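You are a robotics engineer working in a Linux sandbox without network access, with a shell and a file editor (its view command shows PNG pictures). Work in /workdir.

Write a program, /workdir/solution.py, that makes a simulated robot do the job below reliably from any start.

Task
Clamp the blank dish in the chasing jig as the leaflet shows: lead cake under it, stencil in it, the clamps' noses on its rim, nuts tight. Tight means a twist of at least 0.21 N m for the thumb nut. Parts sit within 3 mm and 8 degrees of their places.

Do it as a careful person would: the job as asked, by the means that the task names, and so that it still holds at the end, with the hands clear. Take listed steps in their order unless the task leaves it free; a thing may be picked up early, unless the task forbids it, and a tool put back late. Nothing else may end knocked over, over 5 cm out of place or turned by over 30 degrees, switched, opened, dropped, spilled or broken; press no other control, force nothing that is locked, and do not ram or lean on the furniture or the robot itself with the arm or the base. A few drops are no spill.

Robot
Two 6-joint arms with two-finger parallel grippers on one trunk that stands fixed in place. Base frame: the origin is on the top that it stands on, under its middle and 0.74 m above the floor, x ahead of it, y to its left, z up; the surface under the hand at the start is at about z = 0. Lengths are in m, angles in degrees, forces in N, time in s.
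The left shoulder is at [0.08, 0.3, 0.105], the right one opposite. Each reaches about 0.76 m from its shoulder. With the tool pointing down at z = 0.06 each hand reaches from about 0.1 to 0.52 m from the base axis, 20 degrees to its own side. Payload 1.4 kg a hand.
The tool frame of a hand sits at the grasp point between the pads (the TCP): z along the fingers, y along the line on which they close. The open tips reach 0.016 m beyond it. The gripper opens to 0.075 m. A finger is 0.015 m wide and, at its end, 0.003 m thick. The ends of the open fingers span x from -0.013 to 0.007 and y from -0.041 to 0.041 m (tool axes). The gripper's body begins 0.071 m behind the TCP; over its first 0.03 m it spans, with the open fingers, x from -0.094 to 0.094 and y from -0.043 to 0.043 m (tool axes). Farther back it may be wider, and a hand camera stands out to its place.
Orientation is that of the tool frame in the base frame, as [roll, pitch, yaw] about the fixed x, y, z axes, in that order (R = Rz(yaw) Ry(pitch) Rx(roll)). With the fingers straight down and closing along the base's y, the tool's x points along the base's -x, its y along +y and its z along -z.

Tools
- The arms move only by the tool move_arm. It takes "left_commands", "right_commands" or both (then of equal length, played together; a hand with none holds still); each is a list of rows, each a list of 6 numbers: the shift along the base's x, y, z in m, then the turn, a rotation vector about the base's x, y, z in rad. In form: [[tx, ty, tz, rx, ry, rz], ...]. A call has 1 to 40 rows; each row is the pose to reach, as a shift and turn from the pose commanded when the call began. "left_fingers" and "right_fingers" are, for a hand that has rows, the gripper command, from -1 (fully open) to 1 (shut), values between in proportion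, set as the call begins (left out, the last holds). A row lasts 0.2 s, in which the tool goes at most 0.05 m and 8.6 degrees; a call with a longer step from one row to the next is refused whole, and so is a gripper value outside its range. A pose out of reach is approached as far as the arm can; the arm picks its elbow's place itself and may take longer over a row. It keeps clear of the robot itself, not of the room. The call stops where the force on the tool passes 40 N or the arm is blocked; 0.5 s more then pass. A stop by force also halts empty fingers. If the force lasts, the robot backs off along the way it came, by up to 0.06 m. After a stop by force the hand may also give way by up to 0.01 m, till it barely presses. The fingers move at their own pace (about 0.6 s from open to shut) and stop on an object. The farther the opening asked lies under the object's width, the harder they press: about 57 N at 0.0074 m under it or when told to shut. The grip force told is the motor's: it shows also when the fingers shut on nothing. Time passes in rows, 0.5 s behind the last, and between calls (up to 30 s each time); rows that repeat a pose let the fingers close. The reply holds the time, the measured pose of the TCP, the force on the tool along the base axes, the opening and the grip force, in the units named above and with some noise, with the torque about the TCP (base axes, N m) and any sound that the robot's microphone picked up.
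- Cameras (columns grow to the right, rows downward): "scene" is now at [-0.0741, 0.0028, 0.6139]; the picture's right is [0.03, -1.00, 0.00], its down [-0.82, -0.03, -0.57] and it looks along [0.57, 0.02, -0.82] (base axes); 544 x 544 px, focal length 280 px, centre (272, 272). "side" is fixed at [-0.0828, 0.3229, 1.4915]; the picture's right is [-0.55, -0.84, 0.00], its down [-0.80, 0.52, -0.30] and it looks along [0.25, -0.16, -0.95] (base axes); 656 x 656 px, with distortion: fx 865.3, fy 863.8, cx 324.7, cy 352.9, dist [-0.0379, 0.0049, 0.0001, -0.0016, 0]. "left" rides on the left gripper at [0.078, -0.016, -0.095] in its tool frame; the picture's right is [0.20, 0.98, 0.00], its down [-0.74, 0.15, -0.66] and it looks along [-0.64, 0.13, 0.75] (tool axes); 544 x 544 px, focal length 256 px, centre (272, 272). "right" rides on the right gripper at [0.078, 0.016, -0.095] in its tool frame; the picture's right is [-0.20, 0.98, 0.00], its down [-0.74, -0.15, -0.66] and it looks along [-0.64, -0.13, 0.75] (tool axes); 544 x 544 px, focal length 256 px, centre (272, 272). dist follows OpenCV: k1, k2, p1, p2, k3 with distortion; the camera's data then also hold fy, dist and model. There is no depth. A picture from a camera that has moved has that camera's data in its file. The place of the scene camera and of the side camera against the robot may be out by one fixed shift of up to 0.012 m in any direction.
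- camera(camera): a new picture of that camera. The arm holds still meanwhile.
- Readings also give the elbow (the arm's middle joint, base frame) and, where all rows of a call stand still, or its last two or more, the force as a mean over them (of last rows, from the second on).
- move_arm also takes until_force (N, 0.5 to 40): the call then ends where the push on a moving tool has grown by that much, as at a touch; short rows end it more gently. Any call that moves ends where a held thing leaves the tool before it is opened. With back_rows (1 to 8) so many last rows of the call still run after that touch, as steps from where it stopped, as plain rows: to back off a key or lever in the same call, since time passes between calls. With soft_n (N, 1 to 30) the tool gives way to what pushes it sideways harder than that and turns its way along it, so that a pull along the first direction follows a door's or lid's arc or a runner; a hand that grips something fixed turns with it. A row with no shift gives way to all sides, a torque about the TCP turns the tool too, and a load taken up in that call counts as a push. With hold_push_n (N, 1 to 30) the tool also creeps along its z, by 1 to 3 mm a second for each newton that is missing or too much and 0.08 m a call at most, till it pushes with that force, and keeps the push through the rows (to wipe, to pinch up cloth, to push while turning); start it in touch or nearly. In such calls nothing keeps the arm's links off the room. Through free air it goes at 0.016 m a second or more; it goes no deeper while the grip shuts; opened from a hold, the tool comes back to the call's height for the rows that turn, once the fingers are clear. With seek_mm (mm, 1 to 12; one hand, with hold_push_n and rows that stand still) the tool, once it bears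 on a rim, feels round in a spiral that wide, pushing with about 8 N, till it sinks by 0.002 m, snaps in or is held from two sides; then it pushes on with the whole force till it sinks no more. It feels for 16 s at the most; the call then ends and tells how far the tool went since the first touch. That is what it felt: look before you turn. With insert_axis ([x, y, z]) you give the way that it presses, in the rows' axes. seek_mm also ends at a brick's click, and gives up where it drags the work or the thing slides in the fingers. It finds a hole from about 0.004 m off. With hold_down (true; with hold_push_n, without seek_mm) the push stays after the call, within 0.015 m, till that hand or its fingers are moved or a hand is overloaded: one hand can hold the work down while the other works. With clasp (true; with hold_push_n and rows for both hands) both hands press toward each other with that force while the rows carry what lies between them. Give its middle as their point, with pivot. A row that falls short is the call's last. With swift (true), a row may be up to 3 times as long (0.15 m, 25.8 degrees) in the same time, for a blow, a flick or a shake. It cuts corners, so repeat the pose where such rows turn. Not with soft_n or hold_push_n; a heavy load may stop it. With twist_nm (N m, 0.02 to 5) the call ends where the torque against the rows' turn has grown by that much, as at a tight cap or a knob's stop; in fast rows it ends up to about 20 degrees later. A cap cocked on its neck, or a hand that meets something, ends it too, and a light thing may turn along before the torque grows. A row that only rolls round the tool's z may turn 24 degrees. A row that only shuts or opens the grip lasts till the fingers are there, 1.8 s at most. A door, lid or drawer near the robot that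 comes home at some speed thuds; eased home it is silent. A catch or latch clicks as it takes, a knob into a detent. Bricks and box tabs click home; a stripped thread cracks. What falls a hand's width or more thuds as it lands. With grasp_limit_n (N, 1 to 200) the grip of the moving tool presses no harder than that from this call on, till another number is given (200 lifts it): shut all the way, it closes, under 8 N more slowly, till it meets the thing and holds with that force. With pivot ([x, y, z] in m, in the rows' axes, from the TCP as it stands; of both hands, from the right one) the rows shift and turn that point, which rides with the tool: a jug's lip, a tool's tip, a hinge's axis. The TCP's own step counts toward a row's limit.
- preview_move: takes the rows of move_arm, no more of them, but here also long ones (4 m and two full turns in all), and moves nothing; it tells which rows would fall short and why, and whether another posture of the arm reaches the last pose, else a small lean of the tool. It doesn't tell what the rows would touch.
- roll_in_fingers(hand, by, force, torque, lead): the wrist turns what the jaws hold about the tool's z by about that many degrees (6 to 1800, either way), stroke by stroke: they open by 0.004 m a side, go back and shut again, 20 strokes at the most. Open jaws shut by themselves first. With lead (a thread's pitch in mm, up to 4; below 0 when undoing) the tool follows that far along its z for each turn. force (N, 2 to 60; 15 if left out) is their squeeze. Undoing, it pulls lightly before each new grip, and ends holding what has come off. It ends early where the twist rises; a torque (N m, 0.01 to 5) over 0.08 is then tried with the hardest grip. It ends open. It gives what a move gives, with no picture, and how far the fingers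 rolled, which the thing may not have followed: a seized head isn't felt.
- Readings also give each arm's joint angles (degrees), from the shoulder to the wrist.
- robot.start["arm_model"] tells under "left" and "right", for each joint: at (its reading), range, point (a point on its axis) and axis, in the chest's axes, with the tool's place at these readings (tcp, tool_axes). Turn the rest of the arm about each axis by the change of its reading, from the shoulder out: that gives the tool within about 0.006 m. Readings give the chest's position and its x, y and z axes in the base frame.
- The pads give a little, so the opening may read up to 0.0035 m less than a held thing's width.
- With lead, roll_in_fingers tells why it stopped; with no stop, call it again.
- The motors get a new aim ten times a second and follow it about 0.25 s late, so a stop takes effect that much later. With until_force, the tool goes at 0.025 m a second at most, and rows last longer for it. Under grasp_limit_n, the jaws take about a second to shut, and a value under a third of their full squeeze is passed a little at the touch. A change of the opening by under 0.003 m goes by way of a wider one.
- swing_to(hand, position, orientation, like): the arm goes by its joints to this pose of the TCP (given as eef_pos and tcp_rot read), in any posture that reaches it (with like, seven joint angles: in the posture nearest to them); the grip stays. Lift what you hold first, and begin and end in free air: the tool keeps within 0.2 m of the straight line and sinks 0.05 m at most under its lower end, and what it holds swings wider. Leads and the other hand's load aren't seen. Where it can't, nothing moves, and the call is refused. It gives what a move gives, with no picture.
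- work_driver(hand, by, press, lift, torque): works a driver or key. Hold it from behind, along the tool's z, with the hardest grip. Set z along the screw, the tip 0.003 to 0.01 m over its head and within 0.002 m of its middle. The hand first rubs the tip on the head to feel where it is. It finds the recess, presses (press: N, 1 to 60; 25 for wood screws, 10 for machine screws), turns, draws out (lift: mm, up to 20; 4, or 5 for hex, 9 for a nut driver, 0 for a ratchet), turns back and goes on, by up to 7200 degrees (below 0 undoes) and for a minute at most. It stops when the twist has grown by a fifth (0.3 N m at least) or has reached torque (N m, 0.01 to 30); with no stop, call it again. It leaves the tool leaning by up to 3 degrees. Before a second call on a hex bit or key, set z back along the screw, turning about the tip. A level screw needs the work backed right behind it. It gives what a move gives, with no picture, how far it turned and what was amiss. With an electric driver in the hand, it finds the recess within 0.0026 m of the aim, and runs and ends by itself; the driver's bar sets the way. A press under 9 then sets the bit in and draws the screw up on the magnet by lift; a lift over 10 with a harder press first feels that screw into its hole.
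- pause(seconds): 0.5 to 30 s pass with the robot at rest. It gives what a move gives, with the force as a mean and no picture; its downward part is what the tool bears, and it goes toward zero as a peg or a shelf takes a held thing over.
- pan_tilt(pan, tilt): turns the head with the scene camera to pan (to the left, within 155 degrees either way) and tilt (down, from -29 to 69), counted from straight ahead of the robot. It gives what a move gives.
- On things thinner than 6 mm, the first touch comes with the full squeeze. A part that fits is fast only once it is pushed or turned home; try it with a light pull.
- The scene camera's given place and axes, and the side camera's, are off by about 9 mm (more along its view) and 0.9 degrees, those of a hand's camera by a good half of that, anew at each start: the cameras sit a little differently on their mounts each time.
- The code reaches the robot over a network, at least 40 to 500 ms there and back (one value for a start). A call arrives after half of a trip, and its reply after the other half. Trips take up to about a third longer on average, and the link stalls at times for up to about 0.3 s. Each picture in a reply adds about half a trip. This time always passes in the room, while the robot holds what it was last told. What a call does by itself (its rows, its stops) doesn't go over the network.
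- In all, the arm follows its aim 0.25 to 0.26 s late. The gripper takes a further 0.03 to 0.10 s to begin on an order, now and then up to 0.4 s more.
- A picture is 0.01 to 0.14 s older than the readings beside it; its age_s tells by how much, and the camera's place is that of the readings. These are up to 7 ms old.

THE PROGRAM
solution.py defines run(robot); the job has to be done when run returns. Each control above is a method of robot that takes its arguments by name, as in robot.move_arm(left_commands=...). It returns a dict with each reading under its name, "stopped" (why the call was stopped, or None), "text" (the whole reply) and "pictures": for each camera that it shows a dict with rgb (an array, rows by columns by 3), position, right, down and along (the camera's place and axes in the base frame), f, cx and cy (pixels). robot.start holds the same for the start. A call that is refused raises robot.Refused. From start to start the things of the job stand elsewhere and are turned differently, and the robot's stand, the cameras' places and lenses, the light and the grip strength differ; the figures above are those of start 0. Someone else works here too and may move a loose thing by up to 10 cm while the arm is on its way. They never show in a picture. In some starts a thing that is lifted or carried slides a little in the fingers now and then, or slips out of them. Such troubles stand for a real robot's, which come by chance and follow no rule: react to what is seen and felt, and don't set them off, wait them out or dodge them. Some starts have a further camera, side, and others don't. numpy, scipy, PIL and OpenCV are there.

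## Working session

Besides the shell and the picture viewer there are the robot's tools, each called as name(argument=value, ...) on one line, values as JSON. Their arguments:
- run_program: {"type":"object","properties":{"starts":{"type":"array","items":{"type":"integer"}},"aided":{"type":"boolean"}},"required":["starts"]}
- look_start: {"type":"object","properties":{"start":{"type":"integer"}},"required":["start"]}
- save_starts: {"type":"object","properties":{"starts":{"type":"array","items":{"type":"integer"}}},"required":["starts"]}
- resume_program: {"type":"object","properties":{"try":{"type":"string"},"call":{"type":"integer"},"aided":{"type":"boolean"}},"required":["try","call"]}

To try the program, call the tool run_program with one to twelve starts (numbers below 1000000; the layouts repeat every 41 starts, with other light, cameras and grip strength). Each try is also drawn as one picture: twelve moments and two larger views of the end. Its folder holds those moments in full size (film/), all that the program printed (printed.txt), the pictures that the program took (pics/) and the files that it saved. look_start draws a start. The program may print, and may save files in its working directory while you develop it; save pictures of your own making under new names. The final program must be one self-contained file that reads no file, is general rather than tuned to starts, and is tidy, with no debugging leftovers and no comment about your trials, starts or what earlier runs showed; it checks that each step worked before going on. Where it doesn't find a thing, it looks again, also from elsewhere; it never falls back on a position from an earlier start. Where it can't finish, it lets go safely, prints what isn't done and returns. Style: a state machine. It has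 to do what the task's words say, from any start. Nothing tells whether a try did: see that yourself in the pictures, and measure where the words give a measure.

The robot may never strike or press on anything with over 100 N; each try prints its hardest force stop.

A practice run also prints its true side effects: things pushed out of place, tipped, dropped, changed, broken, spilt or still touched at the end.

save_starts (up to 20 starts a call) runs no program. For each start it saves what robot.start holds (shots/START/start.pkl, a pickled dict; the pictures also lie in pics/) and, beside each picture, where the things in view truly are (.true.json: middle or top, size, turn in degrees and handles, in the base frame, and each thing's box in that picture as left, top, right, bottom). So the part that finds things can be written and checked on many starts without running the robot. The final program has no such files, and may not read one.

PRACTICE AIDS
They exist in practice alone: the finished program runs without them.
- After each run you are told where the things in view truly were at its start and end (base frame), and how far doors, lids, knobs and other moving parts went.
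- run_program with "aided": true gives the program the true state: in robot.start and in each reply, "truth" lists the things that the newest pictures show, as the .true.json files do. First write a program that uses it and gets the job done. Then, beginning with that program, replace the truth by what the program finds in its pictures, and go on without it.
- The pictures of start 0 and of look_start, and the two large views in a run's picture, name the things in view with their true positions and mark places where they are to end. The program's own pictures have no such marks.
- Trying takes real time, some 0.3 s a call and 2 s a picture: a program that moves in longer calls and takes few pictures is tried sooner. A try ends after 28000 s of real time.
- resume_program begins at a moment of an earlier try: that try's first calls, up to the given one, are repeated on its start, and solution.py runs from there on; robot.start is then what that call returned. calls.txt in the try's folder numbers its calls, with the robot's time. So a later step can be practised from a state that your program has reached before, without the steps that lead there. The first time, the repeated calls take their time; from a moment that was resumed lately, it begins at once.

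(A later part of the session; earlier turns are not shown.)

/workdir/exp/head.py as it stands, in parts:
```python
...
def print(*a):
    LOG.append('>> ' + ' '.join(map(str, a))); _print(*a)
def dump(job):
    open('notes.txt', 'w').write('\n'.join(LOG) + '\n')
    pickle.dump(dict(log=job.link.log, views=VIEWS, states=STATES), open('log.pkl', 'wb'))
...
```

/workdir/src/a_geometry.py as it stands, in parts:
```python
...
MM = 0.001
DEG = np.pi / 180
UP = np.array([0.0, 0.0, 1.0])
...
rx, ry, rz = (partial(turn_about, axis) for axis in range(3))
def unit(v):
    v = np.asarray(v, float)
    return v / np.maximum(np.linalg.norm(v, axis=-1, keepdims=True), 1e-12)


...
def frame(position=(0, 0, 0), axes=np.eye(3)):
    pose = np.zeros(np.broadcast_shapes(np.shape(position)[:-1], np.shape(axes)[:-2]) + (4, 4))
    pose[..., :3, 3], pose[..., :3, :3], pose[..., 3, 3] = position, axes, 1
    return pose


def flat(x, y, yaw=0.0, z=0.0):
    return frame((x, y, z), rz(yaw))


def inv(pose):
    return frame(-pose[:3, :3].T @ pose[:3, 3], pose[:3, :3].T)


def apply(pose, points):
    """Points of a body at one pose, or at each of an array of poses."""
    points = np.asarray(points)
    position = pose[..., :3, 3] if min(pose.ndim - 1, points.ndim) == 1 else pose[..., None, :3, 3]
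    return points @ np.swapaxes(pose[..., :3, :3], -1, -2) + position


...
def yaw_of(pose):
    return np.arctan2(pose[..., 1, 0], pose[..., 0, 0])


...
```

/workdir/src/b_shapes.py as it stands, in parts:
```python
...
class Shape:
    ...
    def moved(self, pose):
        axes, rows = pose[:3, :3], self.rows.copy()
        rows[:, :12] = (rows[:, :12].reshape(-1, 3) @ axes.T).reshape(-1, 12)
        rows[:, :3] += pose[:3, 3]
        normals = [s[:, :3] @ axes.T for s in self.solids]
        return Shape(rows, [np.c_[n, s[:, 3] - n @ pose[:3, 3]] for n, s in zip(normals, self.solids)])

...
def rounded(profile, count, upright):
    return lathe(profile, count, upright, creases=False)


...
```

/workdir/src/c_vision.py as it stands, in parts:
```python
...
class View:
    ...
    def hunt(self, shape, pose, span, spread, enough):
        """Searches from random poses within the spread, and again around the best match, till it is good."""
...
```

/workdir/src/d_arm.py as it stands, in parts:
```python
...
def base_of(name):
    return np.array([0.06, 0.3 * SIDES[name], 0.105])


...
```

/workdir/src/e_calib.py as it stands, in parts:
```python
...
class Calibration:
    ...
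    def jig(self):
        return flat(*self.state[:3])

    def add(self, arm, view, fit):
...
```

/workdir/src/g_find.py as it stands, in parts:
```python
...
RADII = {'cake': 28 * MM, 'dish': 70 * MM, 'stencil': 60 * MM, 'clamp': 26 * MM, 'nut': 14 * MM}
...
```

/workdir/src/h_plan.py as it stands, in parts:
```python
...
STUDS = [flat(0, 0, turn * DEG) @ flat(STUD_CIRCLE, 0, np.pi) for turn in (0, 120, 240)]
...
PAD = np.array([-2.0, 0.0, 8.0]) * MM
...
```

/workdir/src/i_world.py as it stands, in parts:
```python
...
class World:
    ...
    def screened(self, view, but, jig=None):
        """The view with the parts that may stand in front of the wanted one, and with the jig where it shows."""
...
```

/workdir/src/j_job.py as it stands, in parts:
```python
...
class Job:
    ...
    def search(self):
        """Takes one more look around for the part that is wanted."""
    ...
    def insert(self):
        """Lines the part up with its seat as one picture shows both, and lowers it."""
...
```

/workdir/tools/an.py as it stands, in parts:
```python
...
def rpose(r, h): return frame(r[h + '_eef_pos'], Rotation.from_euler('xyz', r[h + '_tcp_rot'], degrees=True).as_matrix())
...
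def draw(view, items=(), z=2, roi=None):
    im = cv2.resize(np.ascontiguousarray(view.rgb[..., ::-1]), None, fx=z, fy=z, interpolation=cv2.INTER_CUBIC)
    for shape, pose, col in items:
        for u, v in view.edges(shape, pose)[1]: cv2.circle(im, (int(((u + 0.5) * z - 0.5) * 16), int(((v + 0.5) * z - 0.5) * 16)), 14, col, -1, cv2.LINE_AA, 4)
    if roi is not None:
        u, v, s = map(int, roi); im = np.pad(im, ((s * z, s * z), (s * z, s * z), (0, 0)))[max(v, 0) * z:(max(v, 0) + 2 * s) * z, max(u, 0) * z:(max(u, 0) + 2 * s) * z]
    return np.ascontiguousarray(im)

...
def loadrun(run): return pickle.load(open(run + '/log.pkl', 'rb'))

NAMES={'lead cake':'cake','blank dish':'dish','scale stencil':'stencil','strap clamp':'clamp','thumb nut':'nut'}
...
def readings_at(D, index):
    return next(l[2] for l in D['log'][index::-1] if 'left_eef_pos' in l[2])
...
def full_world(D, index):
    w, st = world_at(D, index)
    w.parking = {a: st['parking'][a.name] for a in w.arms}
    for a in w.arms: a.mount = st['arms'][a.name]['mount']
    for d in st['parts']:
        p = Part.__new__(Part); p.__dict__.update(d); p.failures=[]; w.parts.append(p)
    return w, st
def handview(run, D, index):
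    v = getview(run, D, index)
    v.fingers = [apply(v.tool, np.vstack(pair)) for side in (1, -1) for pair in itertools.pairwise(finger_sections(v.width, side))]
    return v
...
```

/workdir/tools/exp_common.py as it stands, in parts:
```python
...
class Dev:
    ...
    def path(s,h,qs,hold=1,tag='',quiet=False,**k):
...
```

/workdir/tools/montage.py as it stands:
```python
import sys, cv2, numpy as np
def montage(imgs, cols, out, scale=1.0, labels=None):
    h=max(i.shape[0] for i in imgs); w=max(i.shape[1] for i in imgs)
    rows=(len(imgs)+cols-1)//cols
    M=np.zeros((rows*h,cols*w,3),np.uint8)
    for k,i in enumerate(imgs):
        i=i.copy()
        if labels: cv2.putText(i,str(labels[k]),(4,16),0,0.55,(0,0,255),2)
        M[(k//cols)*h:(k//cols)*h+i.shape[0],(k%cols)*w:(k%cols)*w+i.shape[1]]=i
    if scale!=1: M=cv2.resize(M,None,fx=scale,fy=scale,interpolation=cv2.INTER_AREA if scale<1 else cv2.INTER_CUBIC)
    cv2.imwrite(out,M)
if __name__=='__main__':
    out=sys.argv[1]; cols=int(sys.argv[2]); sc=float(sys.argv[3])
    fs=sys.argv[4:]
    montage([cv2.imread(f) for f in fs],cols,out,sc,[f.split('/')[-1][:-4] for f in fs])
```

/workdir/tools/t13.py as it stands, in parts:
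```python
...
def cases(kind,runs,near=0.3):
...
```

run_program(starts=[13,14,16,17,18,20,21,22,23,24,25,26], aided=true)

```text
start 13: the program ran to its end; ended at 1895 s after 767 calls; force stops 0; side effects: none; picture: runs/022_start13/film.png
truly, at the start (base frame, m): lead cake middle [0.123, 0.681, 0.007], turned -146.0 degrees; blank dish middle [0.154, 0.456, 0.016], turned 97.0 degrees; scale stencil middle [0.319, 0.532, 0.018], turned -10.0 degrees; strap clamp middle [0.179, -0.194, 0.006], turned 23.0 degrees; strap clamp middle [0.106, 0.059, 0.006], turned -93.0 degrees; strap clamp middle [0.26, -0.025, 0.006], turned 108.0 degrees; thumb nut middle [0.157, -0.079, 0.008], turned -61.0 degrees; thumb nut middle [0.428, -0.17, 0.008], turned 1.0 degrees; thumb nut middle [0.338, -0.066, 0.008], turned 58.0 degrees; jig leaflet middle [0.558, 0.176, 0.133], turned -88.0 degrees
truly, at the end (base frame, m): lead cake middle [0.235, 0.18, 0.023], turned 80.0 degrees; blank dish middle [0.235, 0.179, 0.04], turned 7.0 degrees; scale stencil middle [0.236, 0.179, 0.052], turned -85.0 degrees; strap clamp middle [0.324, 0.18, 0.062], turned 0.0 degrees; strap clamp middle [0.191, 0.104, 0.062], turned -120.0 degrees; strap clamp middle [0.19, 0.257, 0.062], turned 120.0 degrees; thumb nut middle [0.191, 0.256, 0.076], turned 3.0 degrees; thumb nut middle [0.191, 0.104, 0.076], turned 17.0 degrees; thumb nut middle [0.323, 0.18, 0.076], turned 148.0 degrees
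The dish is clamped in the jig.

start 14: the program ran to its end; ended at 1987 s after 840 calls; force stops 0; side effects: none; picture: runs/022_start14/film.png
truly, at the start (base frame, m): lead cake middle [0.319, 0.456, 0.007], turned 152.0 degrees; blank dish middle [0.428, 0.234, 0.016], turned -153.0 degrees; scale stencil middle [0.56, 0.441, 0.018], turned 132.0 degrees; strap clamp middle [0.154, -0.015, 0.006], turned 91.0 degrees; strap clamp middle [0.31, -0.252, 0.006], turned -138.0 degrees; strap clamp middle [0.188, -0.343, 0.006], turned -92.0 degrees; thumb nut middle [0.472, -0.064, 0.008], turned 27.0 degrees; thumb nut middle [0.463, -0.224, 0.008], turned -163.0 degrees; thumb nut middle [0.323, -0.139, 0.008], turned 39.0 degrees; jig leaflet middle [0.647, 0.095, 0.133], turned -93.0 degrees
truly, at the end (base frame, m): lead cake middle [0.335, 0.031, 0.023], turned 76.0 degrees; blank dish middle [0.336, 0.03, 0.04], turned 146.0 degrees; scale stencil middle [0.336, 0.03, 0.052], turned 72.0 degrees; strap clamp middle [0.291, -0.047, 0.062], turned -121.0 degrees; strap clamp middle [0.423, 0.029, 0.062], turned 0.0 degrees; strap clamp middle [0.29, 0.107, 0.062], turned 120.0 degrees; thumb nut middle [0.291, -0.046, 0.076], turned 28.0 degrees; thumb nut middle [0.291, 0.106, 0.076], turned -151.0 degrees; thumb nut middle [0.423, 0.03, 0.076], turned 29.0 degrees
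approach: the right arm stopped: out of reach
grasp: the left arm does not reach [ 0.16 -0.02  0.03]
The dish is clamped in the jig.

start 16: the program ran to its end; ended at 1924 s after 763 calls; force stops 0; side effects: none; picture: runs/022_start16/film.png
truly, at the start (base frame, m): lead cake middle [0.455, 0.271, 0.007], turned 60.0 degrees; blank dish middle [0.317, 0.437, 0.016], turned -11.0 degrees; scale stencil middle [0.664, 0.401, 0.018], turned 65.0 degrees; strap clamp middle [0.07, -0.085, 0.006], turned 170.0 degrees; strap clamp middle [0.264, -0.209, 0.006], turned -154.0 degrees; strap clamp middle [0.101, 0.034, 0.006], turned -154.0 degrees; thumb nut middle [0.294, -0.018, 0.008], turned 52.0 degrees; thumb nut middle [0.195, -0.059, 0.008], turned 129.0 degrees; thumb nut middle [0.126, -0.05, 0.008], turned 157.0 degrees; jig leaflet middle [0.555, -0.036, 0.133], turned -136.0 degrees
truly, at the end (base frame, m): lead cake middle [0.328, 0.138, 0.023], turned -2.0 degrees; blank dish middle [0.33, 0.137, 0.04], turned -73.0 degrees; scale stencil middle [0.33, 0.137, 0.052], turned 3.0 degrees; strap clamp middle [0.392, 0.075, 0.062], turned -44.0 degrees; strap clamp middle [0.351, 0.224, 0.062], turned 74.0 degrees; strap clamp middle [0.242, 0.115, 0.062], turned -165.0 degrees; thumb nut middle [0.244, 0.115, 0.076], turned 75.0 degrees; thumb nut middle [0.352, 0.223, 0.076], turned 169.0 degrees; thumb nut middle [0.391, 0.076, 0.076], turned 150.0 degrees
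grasp: the left arm stopped: stopped in row 15 (left hand): the held thing left the tool; the commanded pose is now the measured one
The stencil has slipped out.
inspect: the stencil does not sit in its place
The dish is clamped in the jig.

start 17: the program ran to its end; ended at 1754 s after 732 calls; force stops 0; side effects: none; picture: runs/022_start17/film.png
truly, at the start (base frame, m): lead cake middle [0.125, 0.626, 0.007], turned 90.0 degrees; blank dish middle [0.285, 0.412, 0.016], turned 169.0 degrees; scale stencil middle [0.267, 0.629, 0.018], turned 167.0 degrees; strap clamp middle [0.27, -0.09, 0.006], turned 180.0 degrees; strap clamp middle [0.088, 0.133, 0.006], turned 115.0 degrees; strap clamp middle [0.337, -0.142, 0.006], turned 11.0 degrees; thumb nut middle [0.161, 0.084, 0.008], turned -145.0 degrees; thumb nut middle [0.151, -0.235, 0.008], turned -8.0 degrees; thumb nut middle [0.349, -0.221, 0.008], turned 81.0 degrees; jig leaflet middle [0.599, 0.224, 0.133], turned -94.0 degrees
truly, at the end (base frame, m): lead cake middle [0.284, 0.18, 0.023], turned -14.0 degrees; blank dish middle [0.286, 0.181, 0.04], turned 63.0 degrees; scale stencil middle [0.285, 0.181, 0.052], turned 107.0 degrees; strap clamp middle [0.374, 0.179, 0.062], turned 0.0 degrees; strap clamp middle [0.24, 0.103, 0.062], turned -120.0 degrees; strap clamp middle [0.24, 0.258, 0.062], turned 120.0 degrees; thumb nut middle [0.241, 0.104, 0.076], turned -147.0 degrees; thumb nut middle [0.373, 0.18, 0.076], turned 62.0 degrees; thumb nut middle [0.241, 0.256, 0.076], turned 88.0 degrees
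The dish is clamped in the jig.

start 18: the program ran to its end; ended at 1960 s after 779 calls; force stops 0; side effects: none; picture: runs/022_start18/film.png
truly, at the start (base frame, m): lead cake middle [0.29, 0.494, 0.007], turned -88.0 degrees; blank dish middle [0.211, 0.317, 0.016], turned 116.0 degrees; scale stencil middle [0.45, 0.481, 0.018], turned 163.0 degrees; strap clamp middle [0.407, -0.246, 0.006], turned -171.0 degrees; strap clamp middle [0.378, -0.334, 0.006], turned 176.0 degrees; strap clamp middle [0.06, -0.083, 0.006], turned 114.0 degrees; thumb nut middle [0.333, -0.053, 0.008], turned 133.0 degrees; thumb nut middle [0.201, -0.288, 0.008], turned -50.0 degrees; thumb nut middle [0.392, -0.152, 0.008], turned 149.0 degrees; jig leaflet middle [0.576, 0.021, 0.133], turned -86.0 degrees
truly, at the end (base frame, m): lead cake middle [0.335, 0.13, 0.023], turned -162.0 degrees; blank dish middle [0.335, 0.13, 0.04], turned 117.0 degrees; scale stencil middle [0.337, 0.13, 0.052], turned 103.0 degrees; strap clamp middle [0.423, 0.131, 0.062], turned 0.0 degrees; strap clamp middle [0.29, 0.207, 0.062], turned 120.0 degrees; strap clamp middle [0.291, 0.053, 0.062], turned -120.0 degrees; thumb nut middle [0.423, 0.13, 0.076], turned 125.0 degrees; thumb nut middle [0.291, 0.054, 0.076], turned -120.0 degrees; thumb nut middle [0.291, 0.206, 0.076], turned 134.0 degrees
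grasp: the right arm stopped: out of reach
grasp: the right arm stopped: stopped in row 12 (right hand): the held thing left the tool; the commanded pose is now the measured one
The nut has slipped out.
The dish is clamped in the jig.

start 20: the program ran to its end; ended at 1826 s after 785 calls; force stops 0; side effects: none; picture: runs/022_start20/film.png
truly, at the start (base frame, m): lead cake middle [0.485, 0.589, 0.007], turned 134.0 degrees; blank dish middle [0.396, 0.429, 0.016], turned -20.0 degrees; scale stencil middle [0.751, 0.47, 0.018], turned 6.0 degrees; strap clamp middle [0.231, 0.168, 0.006], turned -40.0 degrees; strap clamp middle [0.156, 0.121, 0.006], turned -145.0 degrees; strap clamp middle [0.179, 0.331, 0.006], turned -152.0 degrees; thumb nut middle [0.2, -0.087, 0.008], turned -62.0 degrees; thumb nut middle [0.352, -0.091, 0.008], turned 165.0 degrees; thumb nut middle [0.167, -0.206, 0.008], turned -105.0 degrees; jig leaflet middle [0.657, 0.059, 0.133], turned -146.0 degrees
truly, at the end (base frame, m): lead cake middle [0.399, 0.208, 0.023], turned 90.0 degrees; blank dish middle [0.401, 0.209, 0.04], turned -17.0 degrees; scale stencil middle [0.4, 0.208, 0.052], turned -31.0 degrees; strap clamp middle [0.422, 0.295, 0.062], turned 75.0 degrees; strap clamp middle [0.462, 0.146, 0.062], turned -45.0 degrees; strap clamp middle [0.313, 0.185, 0.062], turned -165.0 degrees; thumb nut middle [0.315, 0.186, 0.076], turned -42.0 degrees; thumb nut middle [0.422, 0.294, 0.076], turned -154.0 degrees; thumb nut middle [0.462, 0.146, 0.076], turned -110.0 degrees; blue ring die middle [-0.467, -0.636, 0.025], turned 139.0 degrees; green star die middle [-0.47, -0.548, 0.025], turned -133.0 degrees; white line die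 middle [-0.513, -0.59, 0.025], turned -38.0 degrees; yellow dot die middle [-0.509, -0.679, 0.025], turned 132.0 degrees
inspect: the stencil does not sit in its place
The dish is clamped in the jig.

start 21: the program ran to its end; ended at 1870 s after 732 calls; force stops 0; side effects: none; picture: runs/022_start21/film.png
truly, at the start (base frame, m): lead cake middle [0.355, 0.509, 0.007], turned -73.0 degrees; blank dish middle [0.207, 0.34, 0.016], turned -15.0 degrees; scale stencil middle [0.586, 0.497, 0.018], turned 13.0 degrees; strap clamp middle [0.131, -0.182, 0.006], turned -141.0 degrees; strap clamp middle [0.364, -0.259, 0.006], turned -15.0 degrees; strap clamp middle [0.542, -0.177, 0.006], turned 102.0 degrees; thumb nut middle [0.199, 0.047, 0.008], turned 31.0 degrees; thumb nut middle [0.372, -0.076, 0.008], turned 168.0 degrees; thumb nut middle [0.363, -0.199, 0.008], turned 93.0 degrees; jig leaflet middle [0.606, 0.106, 0.133], turned -98.0 degrees
truly, at the end (base frame, m): lead cake middle [0.334, 0.13, 0.023], turned -148.0 degrees; blank dish middle [0.336, 0.13, 0.04], turned -28.0 degrees; scale stencil middle [0.337, 0.13, 0.052], turned -32.0 degrees; strap clamp middle [0.291, 0.054, 0.062], turned -121.0 degrees; strap clamp middle [0.29, 0.207, 0.062], turned 120.0 degrees; strap clamp middle [0.423, 0.13, 0.062], turned 0.0 degrees; thumb nut middle [0.423, 0.13, 0.076], turned 108.0 degrees; thumb nut middle [0.291, 0.054, 0.076], turned 131.0 degrees; thumb nut middle [0.291, 0.206, 0.076], turned 95.0 degrees
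The dish is clamped in the jig.

start 22: the program ran to its end; ended at 1914 s after 739 calls; force stops 0; side effects: none; picture: runs/022_start22/film.png
truly, at the start (base frame, m): lead cake middle [0.168, 0.702, 0.007], turned 22.0 degrees; blank dish middle [0.128, 0.478, 0.016], turned -171.0 degrees; scale stencil middle [0.388, 0.611, 0.018], turned 152.0 degrees; strap clamp middle [0.308, 0.053, 0.006], turned -110.0 degrees; strap clamp middle [0.471, 0.022, 0.006], turned 158.0 degrees; strap clamp middle [0.179, 0.153, 0.006], turned -8.0 degrees; thumb nut middle [0.453, 0.179, 0.008], turned 69.0 degrees; thumb nut middle [0.292, 0.153, 0.008], turned -162.0 degrees; thumb nut middle [0.238, -0.104, 0.008], turned 126.0 degrees; jig leaflet middle [0.592, 0.276, 0.133], turned -90.0 degrees
truly, at the end (base frame, m): lead cake middle [0.335, 0.329, 0.023], turned -54.0 degrees; blank dish middle [0.335, 0.331, 0.04], turned 128.0 degrees; scale stencil middle [0.336, 0.329, 0.052], turned 106.0 degrees; strap clamp middle [0.422, 0.33, 0.062], turned 0.0 degrees; strap clamp middle [0.29, 0.408, 0.062], turned 120.0 degrees; strap clamp middle [0.29, 0.254, 0.062], turned -119.0 degrees; thumb nut middle [0.291, 0.406, 0.076], turned 80.0 degrees; thumb nut middle [0.423, 0.33, 0.076], turned -178.0 degrees; thumb nut middle [0.291, 0.254, 0.076], turned 167.0 degrees
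grasp: the left arm stopped: stopped in row 13 (left hand): the held thing left the tool; the commanded pose is now the measured one
The stencil has slipped out.
grasp: the clamp is not held as it was
The clamp has slipped out.
The dish is clamped in the jig.

start 23: the program ran to its end; ended at 1771 s after 707 calls; force stops 0; side effects: none; picture: runs/022_start23/film.png
truly, at the start (base frame, m): lead cake middle [0.561, 0.388, 0.007], turned 59.0 degrees; blank dish middle [0.313, 0.433, 0.016], turned 50.0 degrees; scale stencil middle [0.694, 0.259, 0.018], turned -74.0 degrees; strap clamp middle [0.252, -0.019, 0.006], turned -46.0 degrees; strap clamp middle [0.228, -0.176, 0.006], turned 3.0 degrees; strap clamp middle [0.162, 0.02, 0.006], turned 158.0 degrees; thumb nut middle [0.159, 0.201, 0.008], turned 35.0 degrees; thumb nut middle [0.168, -0.093, 0.008], turned -53.0 degrees; thumb nut middle [0.061, 0.071, 0.008], turned 39.0 degrees; jig leaflet middle [0.52, -0.063, 0.133], turned -120.0 degrees
truly, at the end (base frame, m): lead cake middle [0.329, 0.138, 0.023], turned 180.0 degrees; blank dish middle [0.328, 0.138, 0.04], turned -28.0 degrees; scale stencil middle [0.329, 0.136, 0.052], turned -104.0 degrees; strap clamp middle [0.391, 0.076, 0.062], turned -43.0 degrees; strap clamp middle [0.352, 0.224, 0.062], turned 75.0 degrees; strap clamp middle [0.243, 0.115, 0.062], turned -165.0 degrees; thumb nut middle [0.244, 0.115, 0.076], turned -20.0 degrees; thumb nut middle [0.352, 0.223, 0.076], turned -85.0 degrees; thumb nut middle [0.391, 0.076, 0.076], turned 111.0 degrees
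The dish is clamped in the jig.

start 24: the program ran to its end; ended at 1852 s after 731 calls; force stops 0; side effects: none; picture: runs/022_start24/film.png
truly, at the start (base frame, m): lead cake middle [0.262, 0.462, 0.007], turned -4.0 degrees; blank dish middle [0.398, 0.227, 0.016], turned -160.0 degrees; scale stencil middle [0.471, 0.413, 0.018], turned 93.0 degrees; strap clamp middle [0.169, 0.013, 0.006], turned -90.0 degrees; strap clamp middle [0.212, -0.073, 0.006], turned 29.0 degrees; strap clamp middle [0.329, -0.206, 0.006], turned -69.0 degrees; thumb nut middle [0.225, -0.416, 0.008], turned 53.0 degrees; thumb nut middle [0.371, -0.314, 0.008], turned 113.0 degrees; thumb nut middle [0.396, -0.245, 0.008], turned 78.0 degrees; jig leaflet middle [0.635, -0.1, 0.133], turned -82.0 degrees
truly, at the end (base frame, m): lead cake middle [0.334, 0.03, 0.023], turned -95.0 degrees; blank dish middle [0.336, 0.03, 0.04], turned -176.0 degrees; scale stencil middle [0.336, 0.029, 0.052], turned 48.0 degrees; strap clamp middle [0.291, -0.046, 0.062], turned -120.0 degrees; strap clamp middle [0.29, 0.107, 0.062], turned 120.0 degrees; strap clamp middle [0.424, 0.03, 0.062], turned -1.0 degrees; thumb nut middle [0.423, 0.03, 0.076], turned 116.0 degrees; thumb nut middle [0.291, -0.046, 0.076], turned 123.0 degrees; thumb nut middle [0.291, 0.106, 0.076], turned 111.0 degrees
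The dish is clamped in the jig.

start 25: the program ran to its end; ended at 2022 s after 818 calls; force stops 0; side effects: none; picture: runs/022_start25/film.png
truly, at the start (base frame, m): lead cake middle [0.231, 0.393, 0.007], turned 31.0 degrees; blank dish middle [0.403, 0.275, 0.016], turned 47.0 degrees; scale stencil middle [0.579, 0.481, 0.018], turned 16.0 degrees; strap clamp middle [0.397, -0.155, 0.006], turned -110.0 degrees; strap clamp middle [0.251, -0.127, 0.006], turned -101.0 degrees; strap clamp middle [0.465, -0.236, 0.006], turned 167.0 degrees; thumb nut middle [0.291, -0.221, 0.008], turned -115.0 degrees; thumb nut middle [0.286, -0.307, 0.008], turned -129.0 degrees; thumb nut middle [0.373, -0.38, 0.008], turned 71.0 degrees; jig leaflet middle [0.632, 0.076, 0.133], turned -86.0 degrees
truly, at the end (base frame, m): lead cake middle [0.335, 0.031, 0.023], turned -55.0 degrees; blank dish middle [0.337, 0.031, 0.04], turned -30.0 degrees; scale stencil middle [0.337, 0.03, 0.052], turned -44.0 degrees; strap clamp middle [0.291, -0.047, 0.062], turned -121.0 degrees; strap clamp middle [0.424, 0.029, 0.062], turned 4.0 degrees; strap clamp middle [0.291, 0.107, 0.062], turned 121.0 degrees; thumb nut middle [0.423, 0.03, 0.076], turned 13.0 degrees; thumb nut middle [0.291, 0.106, 0.076], turned -16.0 degrees; thumb nut middle [0.291, -0.046, 0.076], turned 78.0 degrees
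grasp: the clamp is not where it was
carry: the right arm stopped: stopped in row 8 (right hand): the held thing left the tool; the commanded pose is now the measured one
The clamp has slipped out.
The dish is clamped in the jig.

start 26: the program ran to its end; ended at 1877 s after 703 calls; force stops 0; side effects: none; picture: runs/022_start26/film.png
truly, at the start (base frame, m): lead cake middle [0.058, 0.608, 0.007], turned -99.0 degrees; blank dish middle [0.375, 0.44, 0.016], turned -48.0 degrees; scale stencil middle [0.513, 0.658, 0.018], turned -129.0 degrees; strap clamp middle [0.389, -0.02, 0.006], turned 74.0 degrees; strap clamp middle [0.109, 0.121, 0.006], turned -113.0 degrees; strap clamp middle [0.494, -0.14, 0.006], turned 133.0 degrees; thumb nut middle [0.469, 0.107, 0.008], turned -95.0 degrees; thumb nut middle [0.374, 0.069, 0.008], turned -105.0 degrees; thumb nut middle [0.254, -0.09, 0.008], turned 112.0 degrees; jig leaflet middle [0.626, 0.13, 0.133], turned -94.0 degrees
truly, at the end (base frame, m): lead cake middle [0.336, 0.23, 0.023], turned 156.0 degrees; blank dish middle [0.337, 0.229, 0.04], turned -90.0 degrees; scale stencil middle [0.337, 0.229, 0.052], turned 170.0 degrees; strap clamp middle [0.292, 0.307, 0.062], turned 121.0 degrees; strap clamp middle [0.291, 0.154, 0.062], turned -119.0 degrees; strap clamp middle [0.424, 0.23, 0.062], turned 0.0 degrees; thumb nut middle [0.423, 0.23, 0.076], turned -78.0 degrees; thumb nut middle [0.291, 0.306, 0.076], turned -101.0 degrees; thumb nut middle [0.291, 0.154, 0.076], turned 111.0 degrees
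inspect: the stencil does not sit in its place
The dish is clamped in the jig.
```

```bash
cd /workdir && cat > tools/s1.py <<'EOF'
import sys; sys.path.insert(0,'tools')
import re,glob,pickle,numpy as np
for f in sorted(glob.glob(sys.argv[1])):
    D=pickle.load(open(f+'/log.pkl','rb'))
    sounds=set(); fmax=0
    for c,a,r,p in D['log']:
        for k in r:
            if 'sound' in k and r[k]: sounds.add(str(r[k])[:60])
        if 'left_contact_force' in r: fmax=max(fmax,*(np.linalg.norm(r[h+'_contact_force']) for h in('left','right')))
    L=open(f+'/notes.txt').read().split('\n'); out=[]; last=None
    for l in L:
        if ' stroke ' in l: last=re.findall(r'\((\d+), ([-\d.]+), ([\d.]+)\)',l)
        if ' seated ' in l and last:
            out.append('%s:%s'%(last[-1][0],'/'.join(x[1] for x in last[-2:]))); last=None
    print(f.split('/')[-1],'F%.0f'%fmax,sounds,' '.join(out), 'miss',sum('MISSED' in l for l in L))
EOF
python3 tools/s1.py 'runs/022_start*'; for s in 16 20 26; do echo == $s; grep -n -B12 -A3 "stencil does not sit" runs/022_start$s/notes.txt | cut -c1-150; done
```

```text
022_start13 F16 set() 2197:0.52/0.68 2220:0.31/0.67 2190:0.53/0.67 2212:0.66 2235:0.61 2205:0.92 miss 3
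022_start14 F16 set() 2182:0.72 2190:0.54/0.65 2190:0.43/0.61 2212:0.2/0.96 2205:0.81 2205:0.72 miss 1
022_start16 F16 set() 2190:0.57/0.68 2190:0.45/0.64 2190:0.5/0.65 2227:0.08/0.94 2205:0.84 2205:0.83 miss 0
022_start17 F16 set() 2197:0.44/0.61 2220:0.23/0.89 2197:0.48/0.63 2212:0.9 2250:0.26/0.81 2212:0.84 miss 0
022_start18 F15 set() 2212:0.1/0.71 2197:0.59/0.67 2227:0.27/0.78 2242:0.21/0.78 2220:0.5/0.75 2257:0.1/0.86 miss 0
022_start20 F18 set() 2235:0.48/0.61 2205:0.53/0.69 2220:0.25/0.61 2250:0.8 2220:0.62 2235:0.61 miss 1
022_start21 F17 set() 2197:0.55/0.71 2205:0.54/0.7 2197:0.52/0.64 2212:0.75 2220:0.75 2212:0.72 miss 0
022_start22 F18 set() 2190:0.42/0.6 2212:0.44/0.61 2182:0.54/0.66 2205:0.78 2227:0.74 2212:0.52/0.65 miss 0
022_start23 F17 set() 2182:0.53/0.62 2197:0.53/0.62 2205:0.54/0.7 2212:0.42/0.75 2212:0.74 2220:0.8 miss 0
022_start24 F18 set() 2190:0.54/0.61 2175:0.48/0.56 2197:0.5/0.66 2205:0.82 2197:0.55/0.69 2212:0.78 miss 1
022_start25 F16 set() 2220:0.45/0.6 2182:0.25/0.65 2205:0.51/0.71 2235:0.73 2197:0.84 2220:0.86 miss 0
022_start26 F18 set() 2220:0.4/0.68 2205:0.54/0.65 2190:0.38/0.7 2235:0.7 2220:0.94 2205:0.75 miss 0
== 16
104-149 t384 jig 149 [ 1.5  2.5 -0.7] [ 0.7 -1.5 -0.5] 0.51 171
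105-149 t384 hold 149 [ 0. -0.  0.] [-0.   0.6  0. ] 0.83 74 off [-2.3 -0.4 -0.1] yaw 0 tilt 3
106-149 t384 miss [-1.1 -0.   3.4]
107-150 t389 dipped [2.1 0.  2. ] [ 1.1 -0.9  0.4]
108-150 t389 home [2.1 0.  2. ] [ 1.1 -0.9  0.4]
109-154 t397 inspect
110-155 t397 jig 155 [-0.3  0.6 -0.4] [-0.1 -0.2  0.1] 0.66 218
111-155 t397 seated [2.2 2.  0.4] [ 0.2 -0.2 -0. ] 0.86 93 true [ 3.7  3.9 52. ] tilt 0
112-157 t400 jig 157 [0.4 0.4 0.1] [ 0.1 -0.2 -0.2] 0.87 283
113-157 t400 seated [2.7 1.8 0.8] [ 0.6 -0.6 -0. ] 0.87 117 true [ 3.7  3.9 52. ] tilt 0
114-157 t400 jig 157 [0.4 0.4 0.1] [ 0.1 -0.2 -0.2] 0.87 283
115-157 t400 seated [2.7 1.8 1. ] [ 0.7 -0.7 -0. ] 0.89 119 true [ 3.7  3.9 52. ] tilt 0
116:>> inspect: the stencil does not sit in its place
117-157 t400 recover
118-158 t402 choose
119-158 t402 approach
== 20
109-153 t388 jig 153 [-0.3  1.9 -0.1] [ 0.3 -0.2 -0. ] 0.54 228
110-153 t388 hold 153 [ 0. -0.  0.] [-0.  0.  0.] 0.78 74 off [-0.6  0.8  0.7] yaw -0 tilt 0
111-153 t388 miss [ 1.2 -0.4  1.7]
112-154 t394 dipped [ 1.6 -0.5  0.8] [-0.7  0.5 -0.9]
113-154 t394 home [ 1.6 -0.5  0.8] [-0.7  0.5 -0.9]
114-158 t401 inspect
115-159 t401 jig 159 [-0.7 -1.1  0. ] [0.3 0.3 0.2] 0.72 211
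116-159 t401 seated [1.2 2.3 0.5] [-0.1 -0.6  0. ] 0.77 93 true [ 2.   3.2 52. ] tilt 0
117-161 t404 jig 161 [-1.2  0.4  0.5] [-0.3 -0.2 -0.1] 0.78 235
118-161 t404 seated [2.4 1.8 0.8] [ 0.  -0.6 -0. ] 0.87 121 true [ 2.   3.2 52. ] tilt 0
119-161 t404 jig 161 [-1.2  0.4  0.5] [-0.3 -0.2 -0.1] 0.78 235
120-161 t404 seated [2.3 1.8 1. ] [ 0.1 -0.7 -0. ] 0.88 123 true [ 2.   3.2 52. ] tilt 0
121:>> inspect: the stencil does not sit in its place
122-161 t404 recover
123-163 t408 choose
124-163 t408 approach
== 26
82-115 t307 jig 115 [ 0.5 -0.7  0.8] [ 0.4  0.1 -0. ] 0.56 193
83-115 t307 hold 115 [ 0.  0. -0.] [ 0. -0. -0.] 0.84 78 off [-1.1 -0.5  1.9] yaw -0 tilt 1
84-115 t307 miss [-0.5 -0.5 -0.1]
85-116 t311 dipped [2.  0.  0.2] [ 0.2 -0.3 -0.5]
86-116 t311 home [2.  0.  0.2] [ 0.2 -0.3 -0.5]
87-120 t319 inspect
88-121 t319 jig 121 [0.4 0.6 0.8] [-0.  -0.1  0.1] 0.67 315
89-121 t319 seated [ 3.5 -1.3  1.2] [0.1 0.5 0. ] 0.76 109 true [ 3.8 -0.7 52. ] tilt 0
90-123 t322 jig 123 [0.8 0.9 0.4] [-0.1 -0.   0.1] 0.77 417
91-123 t322 seated [ 3.8 -1.4  1. ] [ 0.  -0.3 -0. ] 0.83 114 true [ 3.8 -0.7 52. ] tilt 0
92-123 t322 jig 123 [0.8 0.9 0.4] [-0.1 -0.   0.1] 0.77 417
93-123 t322 seated [ 3.5 -1.4  1.8] [0.2 0.4 0. ] 0.78 115 true [ 3.8 -0.7 52. ] tilt 0
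94:>> inspect: the stencil does not sit in its place
95-123 t322 recover
96-125 t328 choose
97-125 t328 approach
```

```bash
cd /workdir && cat > tools/s2.py <<'EOF'
import sys; sys.path.insert(0,'tools')
from an import *
import re
rows={'cake':[],'dish':[],'stencil':[]}
for f in sorted(glob.glob(sys.argv[1])):
    D=loadrun(f); J=D['states'][-1]['jig']; kind=None
    L=open(f+'/notes.txt').read().split('\n'); wait=False
    for l in L:
        m=re.search(r'plan (\w+) (\w+) \[.*?\] \[(.*?)\]',l)
        if m: kind,hand=m[1],m[2]; lean=float(m[3].split()[1])
        m=re.search(r' miss \[(.*)\]',l)
        if m: miss=np.array(m[1].split(),float)
        m=re.search(r'^(\d+) .* dipped \[(.*?)\]',l)
        if m: dip=np.array(m[2].split(),float); wait=True; T=rpose(readings_at(D,int(m[1])),hand)
        m=re.search(r'seated \[(.*?)\].*true \[(.*?)\]',l)
        if m and wait and kind in rows:
            wait=False; off=np.array(m[1].split(),float); true=np.array(m[2].split(),float)
            rad=unit((J[:3,3]-base_of(hand))*[1,1,0]); R=np.array([rad,np.cross(UP,rad)])
            head=unit(-T[:3,0]*[1,1,0]); H=np.array([head,np.cross(UP,head)])
            rows[kind].append(np.r_[R@(J[:3,:3]@off),H@(J[:3,:3]@off)])
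            if kind!='cake': print(f[-7:],kind,hand[0],lean,'head-rad %4.0f'%(np.arctan2(*(R@head)[::-1])/DEG),'miss',R@miss,'dip',dip,'seated rad',rows[kind][-1][:2],'head',rows[kind][-1][2:])
for k,v in rows.items(): print(k,np.mean(v,0),np.std(v,0))
EOF
python3 tools/s2.py 'runs/022_start*' | sort -k2,2 -s
```

```text
stencil [ 1.27  0.01  1.22 -0.01] [0.96 0.64 0.96 0.73]
dish [-0.2   0.23 -0.23  0.05] [0.68 0.83 0.82 0.71]
cake [-0.51 -0.16 -0.52 -0.16] [0.5  0.31 0.46 0.33]
start13 dish l 0.0 head-rad    4 miss [0.11 0.2 ] dip [-0.6 -1.5 -0.7] seated rad [-0.21 -0.4 ] head [-0.23 -0.38]
start14 dish l 0.0 head-rad  -42 miss [ 0.28 -0.  ] dip [-0.  -0.1 -0.9] seated rad [-0.14  0.  ] head [-0.11 -0.09]
start16 dish l 0.0 head-rad  -14 miss [-0.52  0.85] dip [ 0.3 -0.6 -0.2] seated rad [-0.17 -1.19] head [ 0.12 -1.2 ]
start17 dish l 0.0 head-rad  -41 miss [0.53 0.29] dip [-1.2  0.6 -1.3] seated rad [-0.74  1.3 ] head [-1.42  0.48]
start18 dish l 0.0 head-rad   13 miss [ 0.26 -0.42] dip [ 0.1  0.8 -1.3] seated rad [-0.66  0.29] head [-0.58  0.43]
start20 dish l 0.0 head-rad   58 miss [-0.17 -0.15] dip [-0.8 -0.5 -1.3] seated rad [-0.04  0.14] head [0.1 0.1]
start21 dish l 0.0 head-rad   16 miss [-0.16  0.26] dip [ 0.3 -0.6 -0.4] seated rad [0.59 0.95] head [0.83 0.75]
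start22 dish l 0.0 head-rad   -6 miss [-0.6   0.06] dip [ 0.1 -0.  -0.8] seated rad [-0.42 -0.15] head [-0.4 -0.2]
start23 dish l 0.0 head-rad  -10 miss [-0.53  0.49] dip [-0.8 -0.  -3.5] seated rad [-1.86 -0.89] head [-1.68 -1.19]
start24 dish l 0.0 head-rad   24 miss [0.21 0.07] dip [ 1.  -0.3  1.9] seated rad [0.51 1.05] head [0.9  0.75]
start25 dish l 0.0 head-rad  -39 miss [ 0.13 -0.85] dip [ 0.1 -1.   0.3] seated rad [-0.06  1.63] head [-1.06  1.23]
start26 dish l 0.0 head-rad   11 miss [-0.53  0.07] dip [ 0.9 -0.6 -0.7] seated rad [0.82 0.01] head [ 0.81 -0.15]
start13 stencil l 0.0 head-rad   -8 miss [0.21 0.39] dip [ 0.2 -0.7  0.5] seated rad [ 0.99 -0.52] head [ 1.05 -0.39]
start14 stencil l 20.0 head-rad    2 miss [ 0.63 -0.22] dip [-0.6 -0.2  2.2] seated rad [0.5  0.21] head [0.51 0.19]
start16 stencil l 35.0 head-rad   -3 miss [-0.94 -0.57] dip [2.1 0.  2. ] seated rad [2.59 1.46] head [2.51 1.59]
start16 stencil l 0.0 head-rad   -1 miss [-0.22 -0.02] dip [ 0.1  0.6 -0.4] seated rad [ 1.07 -0.25] head [ 1.08 -0.23]
start17 stencil l 0.0 head-rad    1 miss [0.76 0.08] dip [-0.5 -0.7  0.5] seated rad [-0.07 -0.27] head [-0.08 -0.27]
start18 stencil l 10.0 head-rad   -0 miss [-0.39 -0.13] dip [ 0.9 -0.4  0.3] seated rad [1.61 0.07] head [1.61 0.07]
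start20 stencil l 42.0 head-rad   -2 miss [ 1.26 -0.07] dip [ 1.6 -0.5  0.8] seated rad [2.17 1.42] head [2.12 1.5 ]
start20 stencil l 10.0 head-rad   -1 miss [-0.19 -0.05] dip [1.  0.3 1.7] seated rad [ 0.04 -0.14] head [ 0.04 -0.14]
start21 stencil l 28.0 head-rad    3 miss [-0.2  -0.24] dip [-0.1  0.3 -0.2] seated rad [1.17 0.01] head [ 1.17 -0.04]
start22 stencil l 20.0 head-rad   -8 miss [0.73 0.23] dip [-0.5  0.   1.4] seated rad [ 0.28 -0.23] head [ 0.31 -0.19]
start23 stencil l 42.0 head-rad    4 miss [-0.11  0.75] dip [ 0.8 -0.3 -0.5] seated rad [ 1.34 -0.43] head [ 1.3  -0.53]
start24 stencil l 0.0 head-rad   40 miss [-0.21  0.64] dip [ 0.2 -1.6  1.8] seated rad [ 1.4  -0.73] head [ 0.6  -1.46]
start25 stencil l 28.0 head-rad    5 miss [-0.43 -0.56] dip [0.4 0.3 0.2] seated rad [0.99 0.56] head [1.04 0.47]
start26 stencil l 28.0 head-rad   -3 miss [-0.36 -0.61] dip [2.  0.  0.2] seated rad [ 3.72 -0.36] head [ 3.73 -0.16]
start26 stencil l 0.0 head-rad   -3 miss [-0.63  0.46] dip [ 0.5 -0.3  0.3] seated rad [ 1.29 -0.59] head [ 1.32 -0.53]
```

```bash
cd /workdir && cat tools/h4.py | head -50; sed -n 60,120p tools/an.py; python3 - <<'EOF'
import json
for t in json.load(open('/workdir/shots/0/pics/000_scene.true.json'))[:4] if isinstance(json.load(open('/workdir/shots/0/pics/000_scene.true.json')),list) else json.load(open('/workdir/shots/0/pics/000_scene.true.json')).get('things',[])[:4]: print(t)
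EOF
```

```text
from an import *
from multiprocessing import Pool
H=pickle.load(open('v/held.pkl','rb'))
S.note=lambda *a:None; S.show=show; S.truth_of=S.off_truth=lambda *a:''
class FJ(Job):
    def __init__(s): pass
def one(run):
    D=loadrun(run); out=[]; job=FJ(); last=None
    for r in H:
        if r['run']!=run: continue
        w,st=full_world(D,r['i']-1); v=handview(run,D,r['i']); kind=r['kind']; seat=SEATS[r['step']].pose; job.world=w
        cen=np.array([-0.3*MM*(kind=='clamp'),0,HEIGHTS[kind]/2])
        c=[p for p in w.parts if p.kind==kind and p.seat is None]
        if not c: continue
        part=min(c,key=lambda p:np.linalg.norm((p.pose-r['centre'])[:3,3]))
        if r['state']=='inspect':
            off,q=job.measure_seat(v,part,seat,(2.5*MM,0.7*MM,0.8*DEG,4*DEG))
            out.append(('seat',kind,run[9:],r['i'],q,(apply(r['jig']@seat@off,cen)-r['centre'][:3,3])/MM,off[:3,3]/MM,r['tilt']))
        else:
            if last is None or last!=(r['step'],part.seat) or r['i']-lasti>25: job.hold=r['hold']; job.hold_quality=None
            last=(r['step'],part.seat); lasti=r['i']
            job.part=part; job.arm=types.SimpleNamespace(width=v.width); job.plan=NO_PLAN._replace(grip=Grip(0,v.width,0,0))
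            job.measure_hold(v,r['jig'])
            out.append(('hold',kind,run[9:],r['i'],job.hold_quality or 0,(apply(part.pose,cen)-r['centre'][:3,3])/MM,np.zeros(3),r['tilt']))
    return out
if __name__=='__main__':
    with Pool(2) as p: O=sum(p.map(one,sorted({r['run'] for r in H}),1),[])
    for m in('seat','hold'):
        for k in RADII:
            R=[o for o in O if o[0]==m and o[1]==k]
            if not R: continue
            E=np.array([o[5] for o in R]); q=np.array([o[4] for o in R]); l=np.linalg.norm(E[:,:2],axis=1)
            print(m,k,len(R),'q min %.2f mean %.2f'%(q.min(),q.mean()),'xy rms %.1f max %.1f z mean %.1f sd %.1f'%(np.sqrt((l**2).mean()),l.max(),E[:,2].mean(),E[:,2].std()))
            for o,x in zip(R,l):
                if x>2 or o[4]<0.55 or np.linalg.norm(o[6][:2])>LEEWAYS[k]/MM: print('    ',*o[2:])
    return v
def true_parts(D, index=None):
    out=[]
    for l in (D['log'] if index is None else D['log'][index:index+1]):
        for t in l[2].get('truth', []):
            if t['name'] in NAMES and not any(k==NAMES[t['name']] and np.linalg.norm(p[:2,3]-t['centre'][:2])<0.01 for k,p in out):
                out.append((NAMES[t['name']], flat(*t['centre'][:2], (t['yaw']+180)*DEG)))
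    return out

def full_world(D, index):
    w, st = world_at(D, index)
    w.parking = {a: st['parking'][a.name] for a in w.arms}
    for a in w.arms: a.mount = st['arms'][a.name]['mount']
    for d in st['parts']:
        p = Part.__new__(Part); p.__dict__.update(d); p.failures=[]; w.parts.append(p)
    return w, st
def handview(run, D, index):
    v = getview(run, D, index)
    v.fingers = [apply(v.tool, np.vstack(pair)) for side in (1, -1) for pair in itertools.pairwise(finger_sections(v.width, side))]
    return v
def show(T): return '%s %s' % (np.round(T[:3, 3] * 1e3, 1), np.round(Rotation.from_matrix(T[:3, :3]).as_euler('xyz', degrees=True), 1))
{'name': 'lead cake', 'centre': [0.123, 0.148, 0.007], 'size': [0.056, 0.056, 0.014], 'yaw': -20.0, 'tilt': 0, 'foot_top_z': [0.0, 0.014], 'box': [189, 348, 217, 376]}
{'name': 'blank dish', 'centre': [0.301, 0.239, 0.016], 'size': [0.14, 0.138, 0.031], 'yaw': -6.0, 'tilt': 0, 'foot_top_z': [0.0, 0.031], 'box': [147, 262, 206, 314]}
{'name': 'scale stencil', 'centre': [0.441, 0.428, 0.018], 'size': [0.121, 0.121, 0.036], 'yaw': 103.0, 'tilt': 0, 'foot_top_z': [0.0, 0.036], 'box': [102, 232, 147, 265]}
{'name': 'strap clamp', 'centre': [0.436, -0.465, 0.006], 'size': [0.051, 0.02, 0.012], 'yaw': 40.0, 'tilt': 0, 'foot_top_z': [0.0, 0.012], 'box': [435, 245, 457, 261]}
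```

```bash
cd /workdir && export OMP_NUM_THREADS=1 OPENBLAS_NUM_THREADS=1 && cat > tools/s3.py <<'EOF'
import sys; sys.path.insert(0,'tools')
from an import *
import re
LY=pickle.load(open('v/layouts.pkl','rb'))
rows={k:[] for k in RADII}; cases=[]
for f in sorted(glob.glob(sys.argv[1])):
    D=loadrun(f); J=D['states'][-1]['jig']; st=int(f.split('start')[1]); TJ=LY[st]['J']
    for l in open(f+'/notes.txt').read().split('\n'):
        m=re.search(r'plan (\w+) (\w+)',l)
        if m: kind,hand=m[1],m[2]
        m=re.search(r' jig (\d+) \[(.*?)\] \[(.*?)\]',l)
        if m: jig=J@frame(np.array(m[2].split(),float)*MM,Rotation.from_euler('xyz',np.array(m[3].split(),float),degrees=True).as_matrix())
        m=re.search(r' hold (\d+) .*off \[(.*?)\]',l)
        if m: idx=int(m[1]); off=np.array(m[2].split(),float)
        if ' dipped ' in l:
            t=[t for t in D['log'][idx][2]['truth'] if NAMES.get(t['name'])==kind]; v=[v for v in D['views'] if v['index']==idx][0]
            c=np.array(min(t,key=lambda t:np.linalg.norm(t['centre']-v['pose'][:3,3]))['centre'])
            rel=off-(apply(jig@inv(TJ),c)-c)/MM
            s=unit((c-v['pose'][:3,3])*[1,1,0]); R=np.array([s,np.cross(UP,s),UP])
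            rows[kind].append(R@rel); cases.append((f,idx,kind,apply(jig@inv(TJ),c),jig))
            if kind=='stencil': print(f,idx,R@rel)
for k,v in rows.items(): print(k,len(v),np.mean(v,0),np.std(v,0))
pickle.dump(cases,open('v/cases.pkl','wb'))
EOF
python3 tools/s3.py 'runs/022_start*'
```

```text
runs/022_start13 140 [-3.66 -1.09  1.39]
runs/022_start14 137 [-4.06  4.87  0.17]
runs/022_start16 149 [  0.07 -16.7    0.55]
runs/022_start16 173 [ -0.43 -15.11   0.32]
runs/022_start17 111 [ 3.75 -0.19  0.31]
runs/022_start18 118 [-2.95  7.6   0.69]
runs/022_start20 153 [12.48  1.05  0.87]
runs/022_start20 185 [14.62  0.62  1.41]
runs/022_start21 120 [-2.34  6.08  0.18]
runs/022_start22 183 [19.18  2.53  1.09]
runs/022_start23 127 [ 6.01  5.44 -0.56]
runs/022_start24 108 [ 0.86 -8.34  0.33]
runs/022_start25 105 [0.03 9.2  0.38]
runs/022_start26 115 [-6.6  -1.57  1.11]
runs/022_start26 148 [-5.64 -2.    1.19]
cake 12 [ 3.35  0.19 -0.19] [7.22 6.31 0.49]
dish 12 [ 2.04 -1.31 -0.37] [7.77 6.57 1.08]
stencil 15 [ 2.09 -0.51  0.63] [7.49 7.4  0.53]
clamp 36 [ 2.33  0.89 -0.47] [7.12 7.51 0.98]
nut 42 [ 2.02 -1.39 -0.48] [6.58 7.09 0.67]
```

```bash
cd /workdir && export OMP_NUM_THREADS=1 OPENBLAS_NUM_THREADS=1 && python3 - <<'EOF'
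s=open('tools/s3.py').read()
s=s.replace("TJ=LY[st]['J']","TJ=true_jig(D,J)").replace("rows={k","""def true_jig(D,J):
    P={}
    for l in D['log']:
        for t in l[2].get('truth',[]):
            if t['name']=='thumb nut' and 0.07<t['centre'][2]<0.0775:
                k=int(np.argmin([np.linalg.norm((J@s)[:2,3]-t['centre'][:2]) for s in STUDS])); P[k]=t['centre']
    yaw=round(yaw_of(J)/(45*DEG))*45*DEG
    return flat(*np.mean([np.array(P[k])-rz(yaw)@STUDS[k][:3,3] for k in P],0)[:2],yaw)
rows={k""")
open('tools/s3.py','w').write(s)
EOF
python3 tools/s3.py 'runs/022_start*'
```

```text
runs/022_start13 140 [-0.56  0.26  1.4 ]
runs/022_start14 137 [-1.17  0.18  0.19]
runs/022_start16 149 [-1.01 -0.92  0.53]
runs/022_start16 173 [-0.4   0.68  0.28]
runs/022_start17 111 [-0.54  0.15  0.3 ]
runs/022_start18 118 [-0.87  0.24  0.7 ]
runs/022_start20 153 [-1.2   0.63  0.79]
runs/022_start20 185 [0.94 0.74 1.3 ]
runs/022_start21 120 [-1.69  0.36  0.15]
runs/022_start22 183 [-1.42 -0.18  1.1 ]
runs/022_start23 127 [-1.24 -0.14 -0.5 ]
runs/022_start24 108 [-1.17  0.17  0.29]
runs/022_start25 105 [-0.93 -0.59  0.41]
runs/022_start26 115 [-1.97  0.66  1.12]
runs/022_start26 148 [-0.85 -0.13  1.19]
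cake 12 [-0.36 -0.13 -0.18] [0.47 0.27 0.48]
dish 12 [-0.51 -0.32 -0.37] [0.69 0.43 1.08]
stencil 15 [-0.94  0.14  0.62] [0.64 0.46 0.51]
clamp 36 [ 0.32 -0.06 -0.47] [0.65 0.7  0.98]
nut 42 [-0.01 -0.07 -0.48] [0.83 0.44 0.68]
```

```bash
cd /workdir && export OMP_NUM_THREADS=1 OPENBLAS_NUM_THREADS=1 && cat > tools/s4.py <<'EOF'
import sys; sys.path.insert(0,'tools')
from an import *
C=[c for c in pickle.load(open('v/cases.pkl','rb')) if c[2]=='stencil']
V=[]
for f,idx,kind,c,jig in C:
    D=loadrun(f); w,st=full_world(D,idx-1); v=handview(f,D,idx)
    part=min([p for p in w.parts if p.kind==kind],key=lambda p:np.linalg.norm(p.pose[:3,3]-c))
    V.append((w.screened(v,part,jig),c))
def model(R=60.3,top=2.4,k0=8.3,k1=9.6,k2=10.6,H=36):
    return rounded([[0, 0.6], [R, 0.6], [R, top], [0, top]], 90, 0)+ rounded([[0, top], [k0, top], [k1, 27], [k2, 29.5], [k2, H-1], [k2-0.8, H], [0, H]], 24, 6)
def test(shape,name):
    E=[]
    for v,c in V:
        pose=frame(c-18*MM*UP); pad=v.tool@frame(PAD); sh=shape.moved(inv(pad)@pose)
        fit=v.hunt(sh,pad,6,np.array([3*MM,0.8*MM,3*MM,0.7*DEG,4*DEG,0.7*DEG]),0.5)
        e=apply(fit.pose@inv(pad)@pose,18*MM*UP)-c; s=unit((c-v.pose[:3,3])*[1,1,0]); R=np.array([s,np.cross(UP,s),UP])
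        E.append(np.r_[R@e/MM,fit.quality])
    print(name,np.mean(E,0),np.std(E,0))
if __name__=='__main__':
    test(model(),'base')
    for R in (60,60.6,61): test(model(R=R),'R%s'%R)
    test(model(top=3),'top3'); test(model(k2=11,k1=10),'k11')
    ims=[draw(v,[(model(),frame(c-18*MM*UP),(0,255,0))],z=2)[200:800,200:900] for v,c in V[4:9:4]]
    cv2.imwrite('v/m.png',np.hstack(ims))
EOF
python3 tools/s4.py
```

```text
base [-0.73  0.08  0.69  0.83] [0.65 0.42 0.52 0.05]
R60 [-1.22  0.08  1.19  0.83] [0.66 0.42 0.58 0.04]
R60.6 [-0.22  0.08  0.22  0.83] [0.64 0.42 0.48 0.05]
R61 [ 0.49  0.09 -0.41  0.83] [0.66 0.4  0.45 0.05]
top3 [-0.63  0.08  0.13  0.86] [0.73 0.42 0.52 0.06]
k11 [-0.71  0.1   0.72  0.83] [0.65 0.41 0.52 0.04]
```

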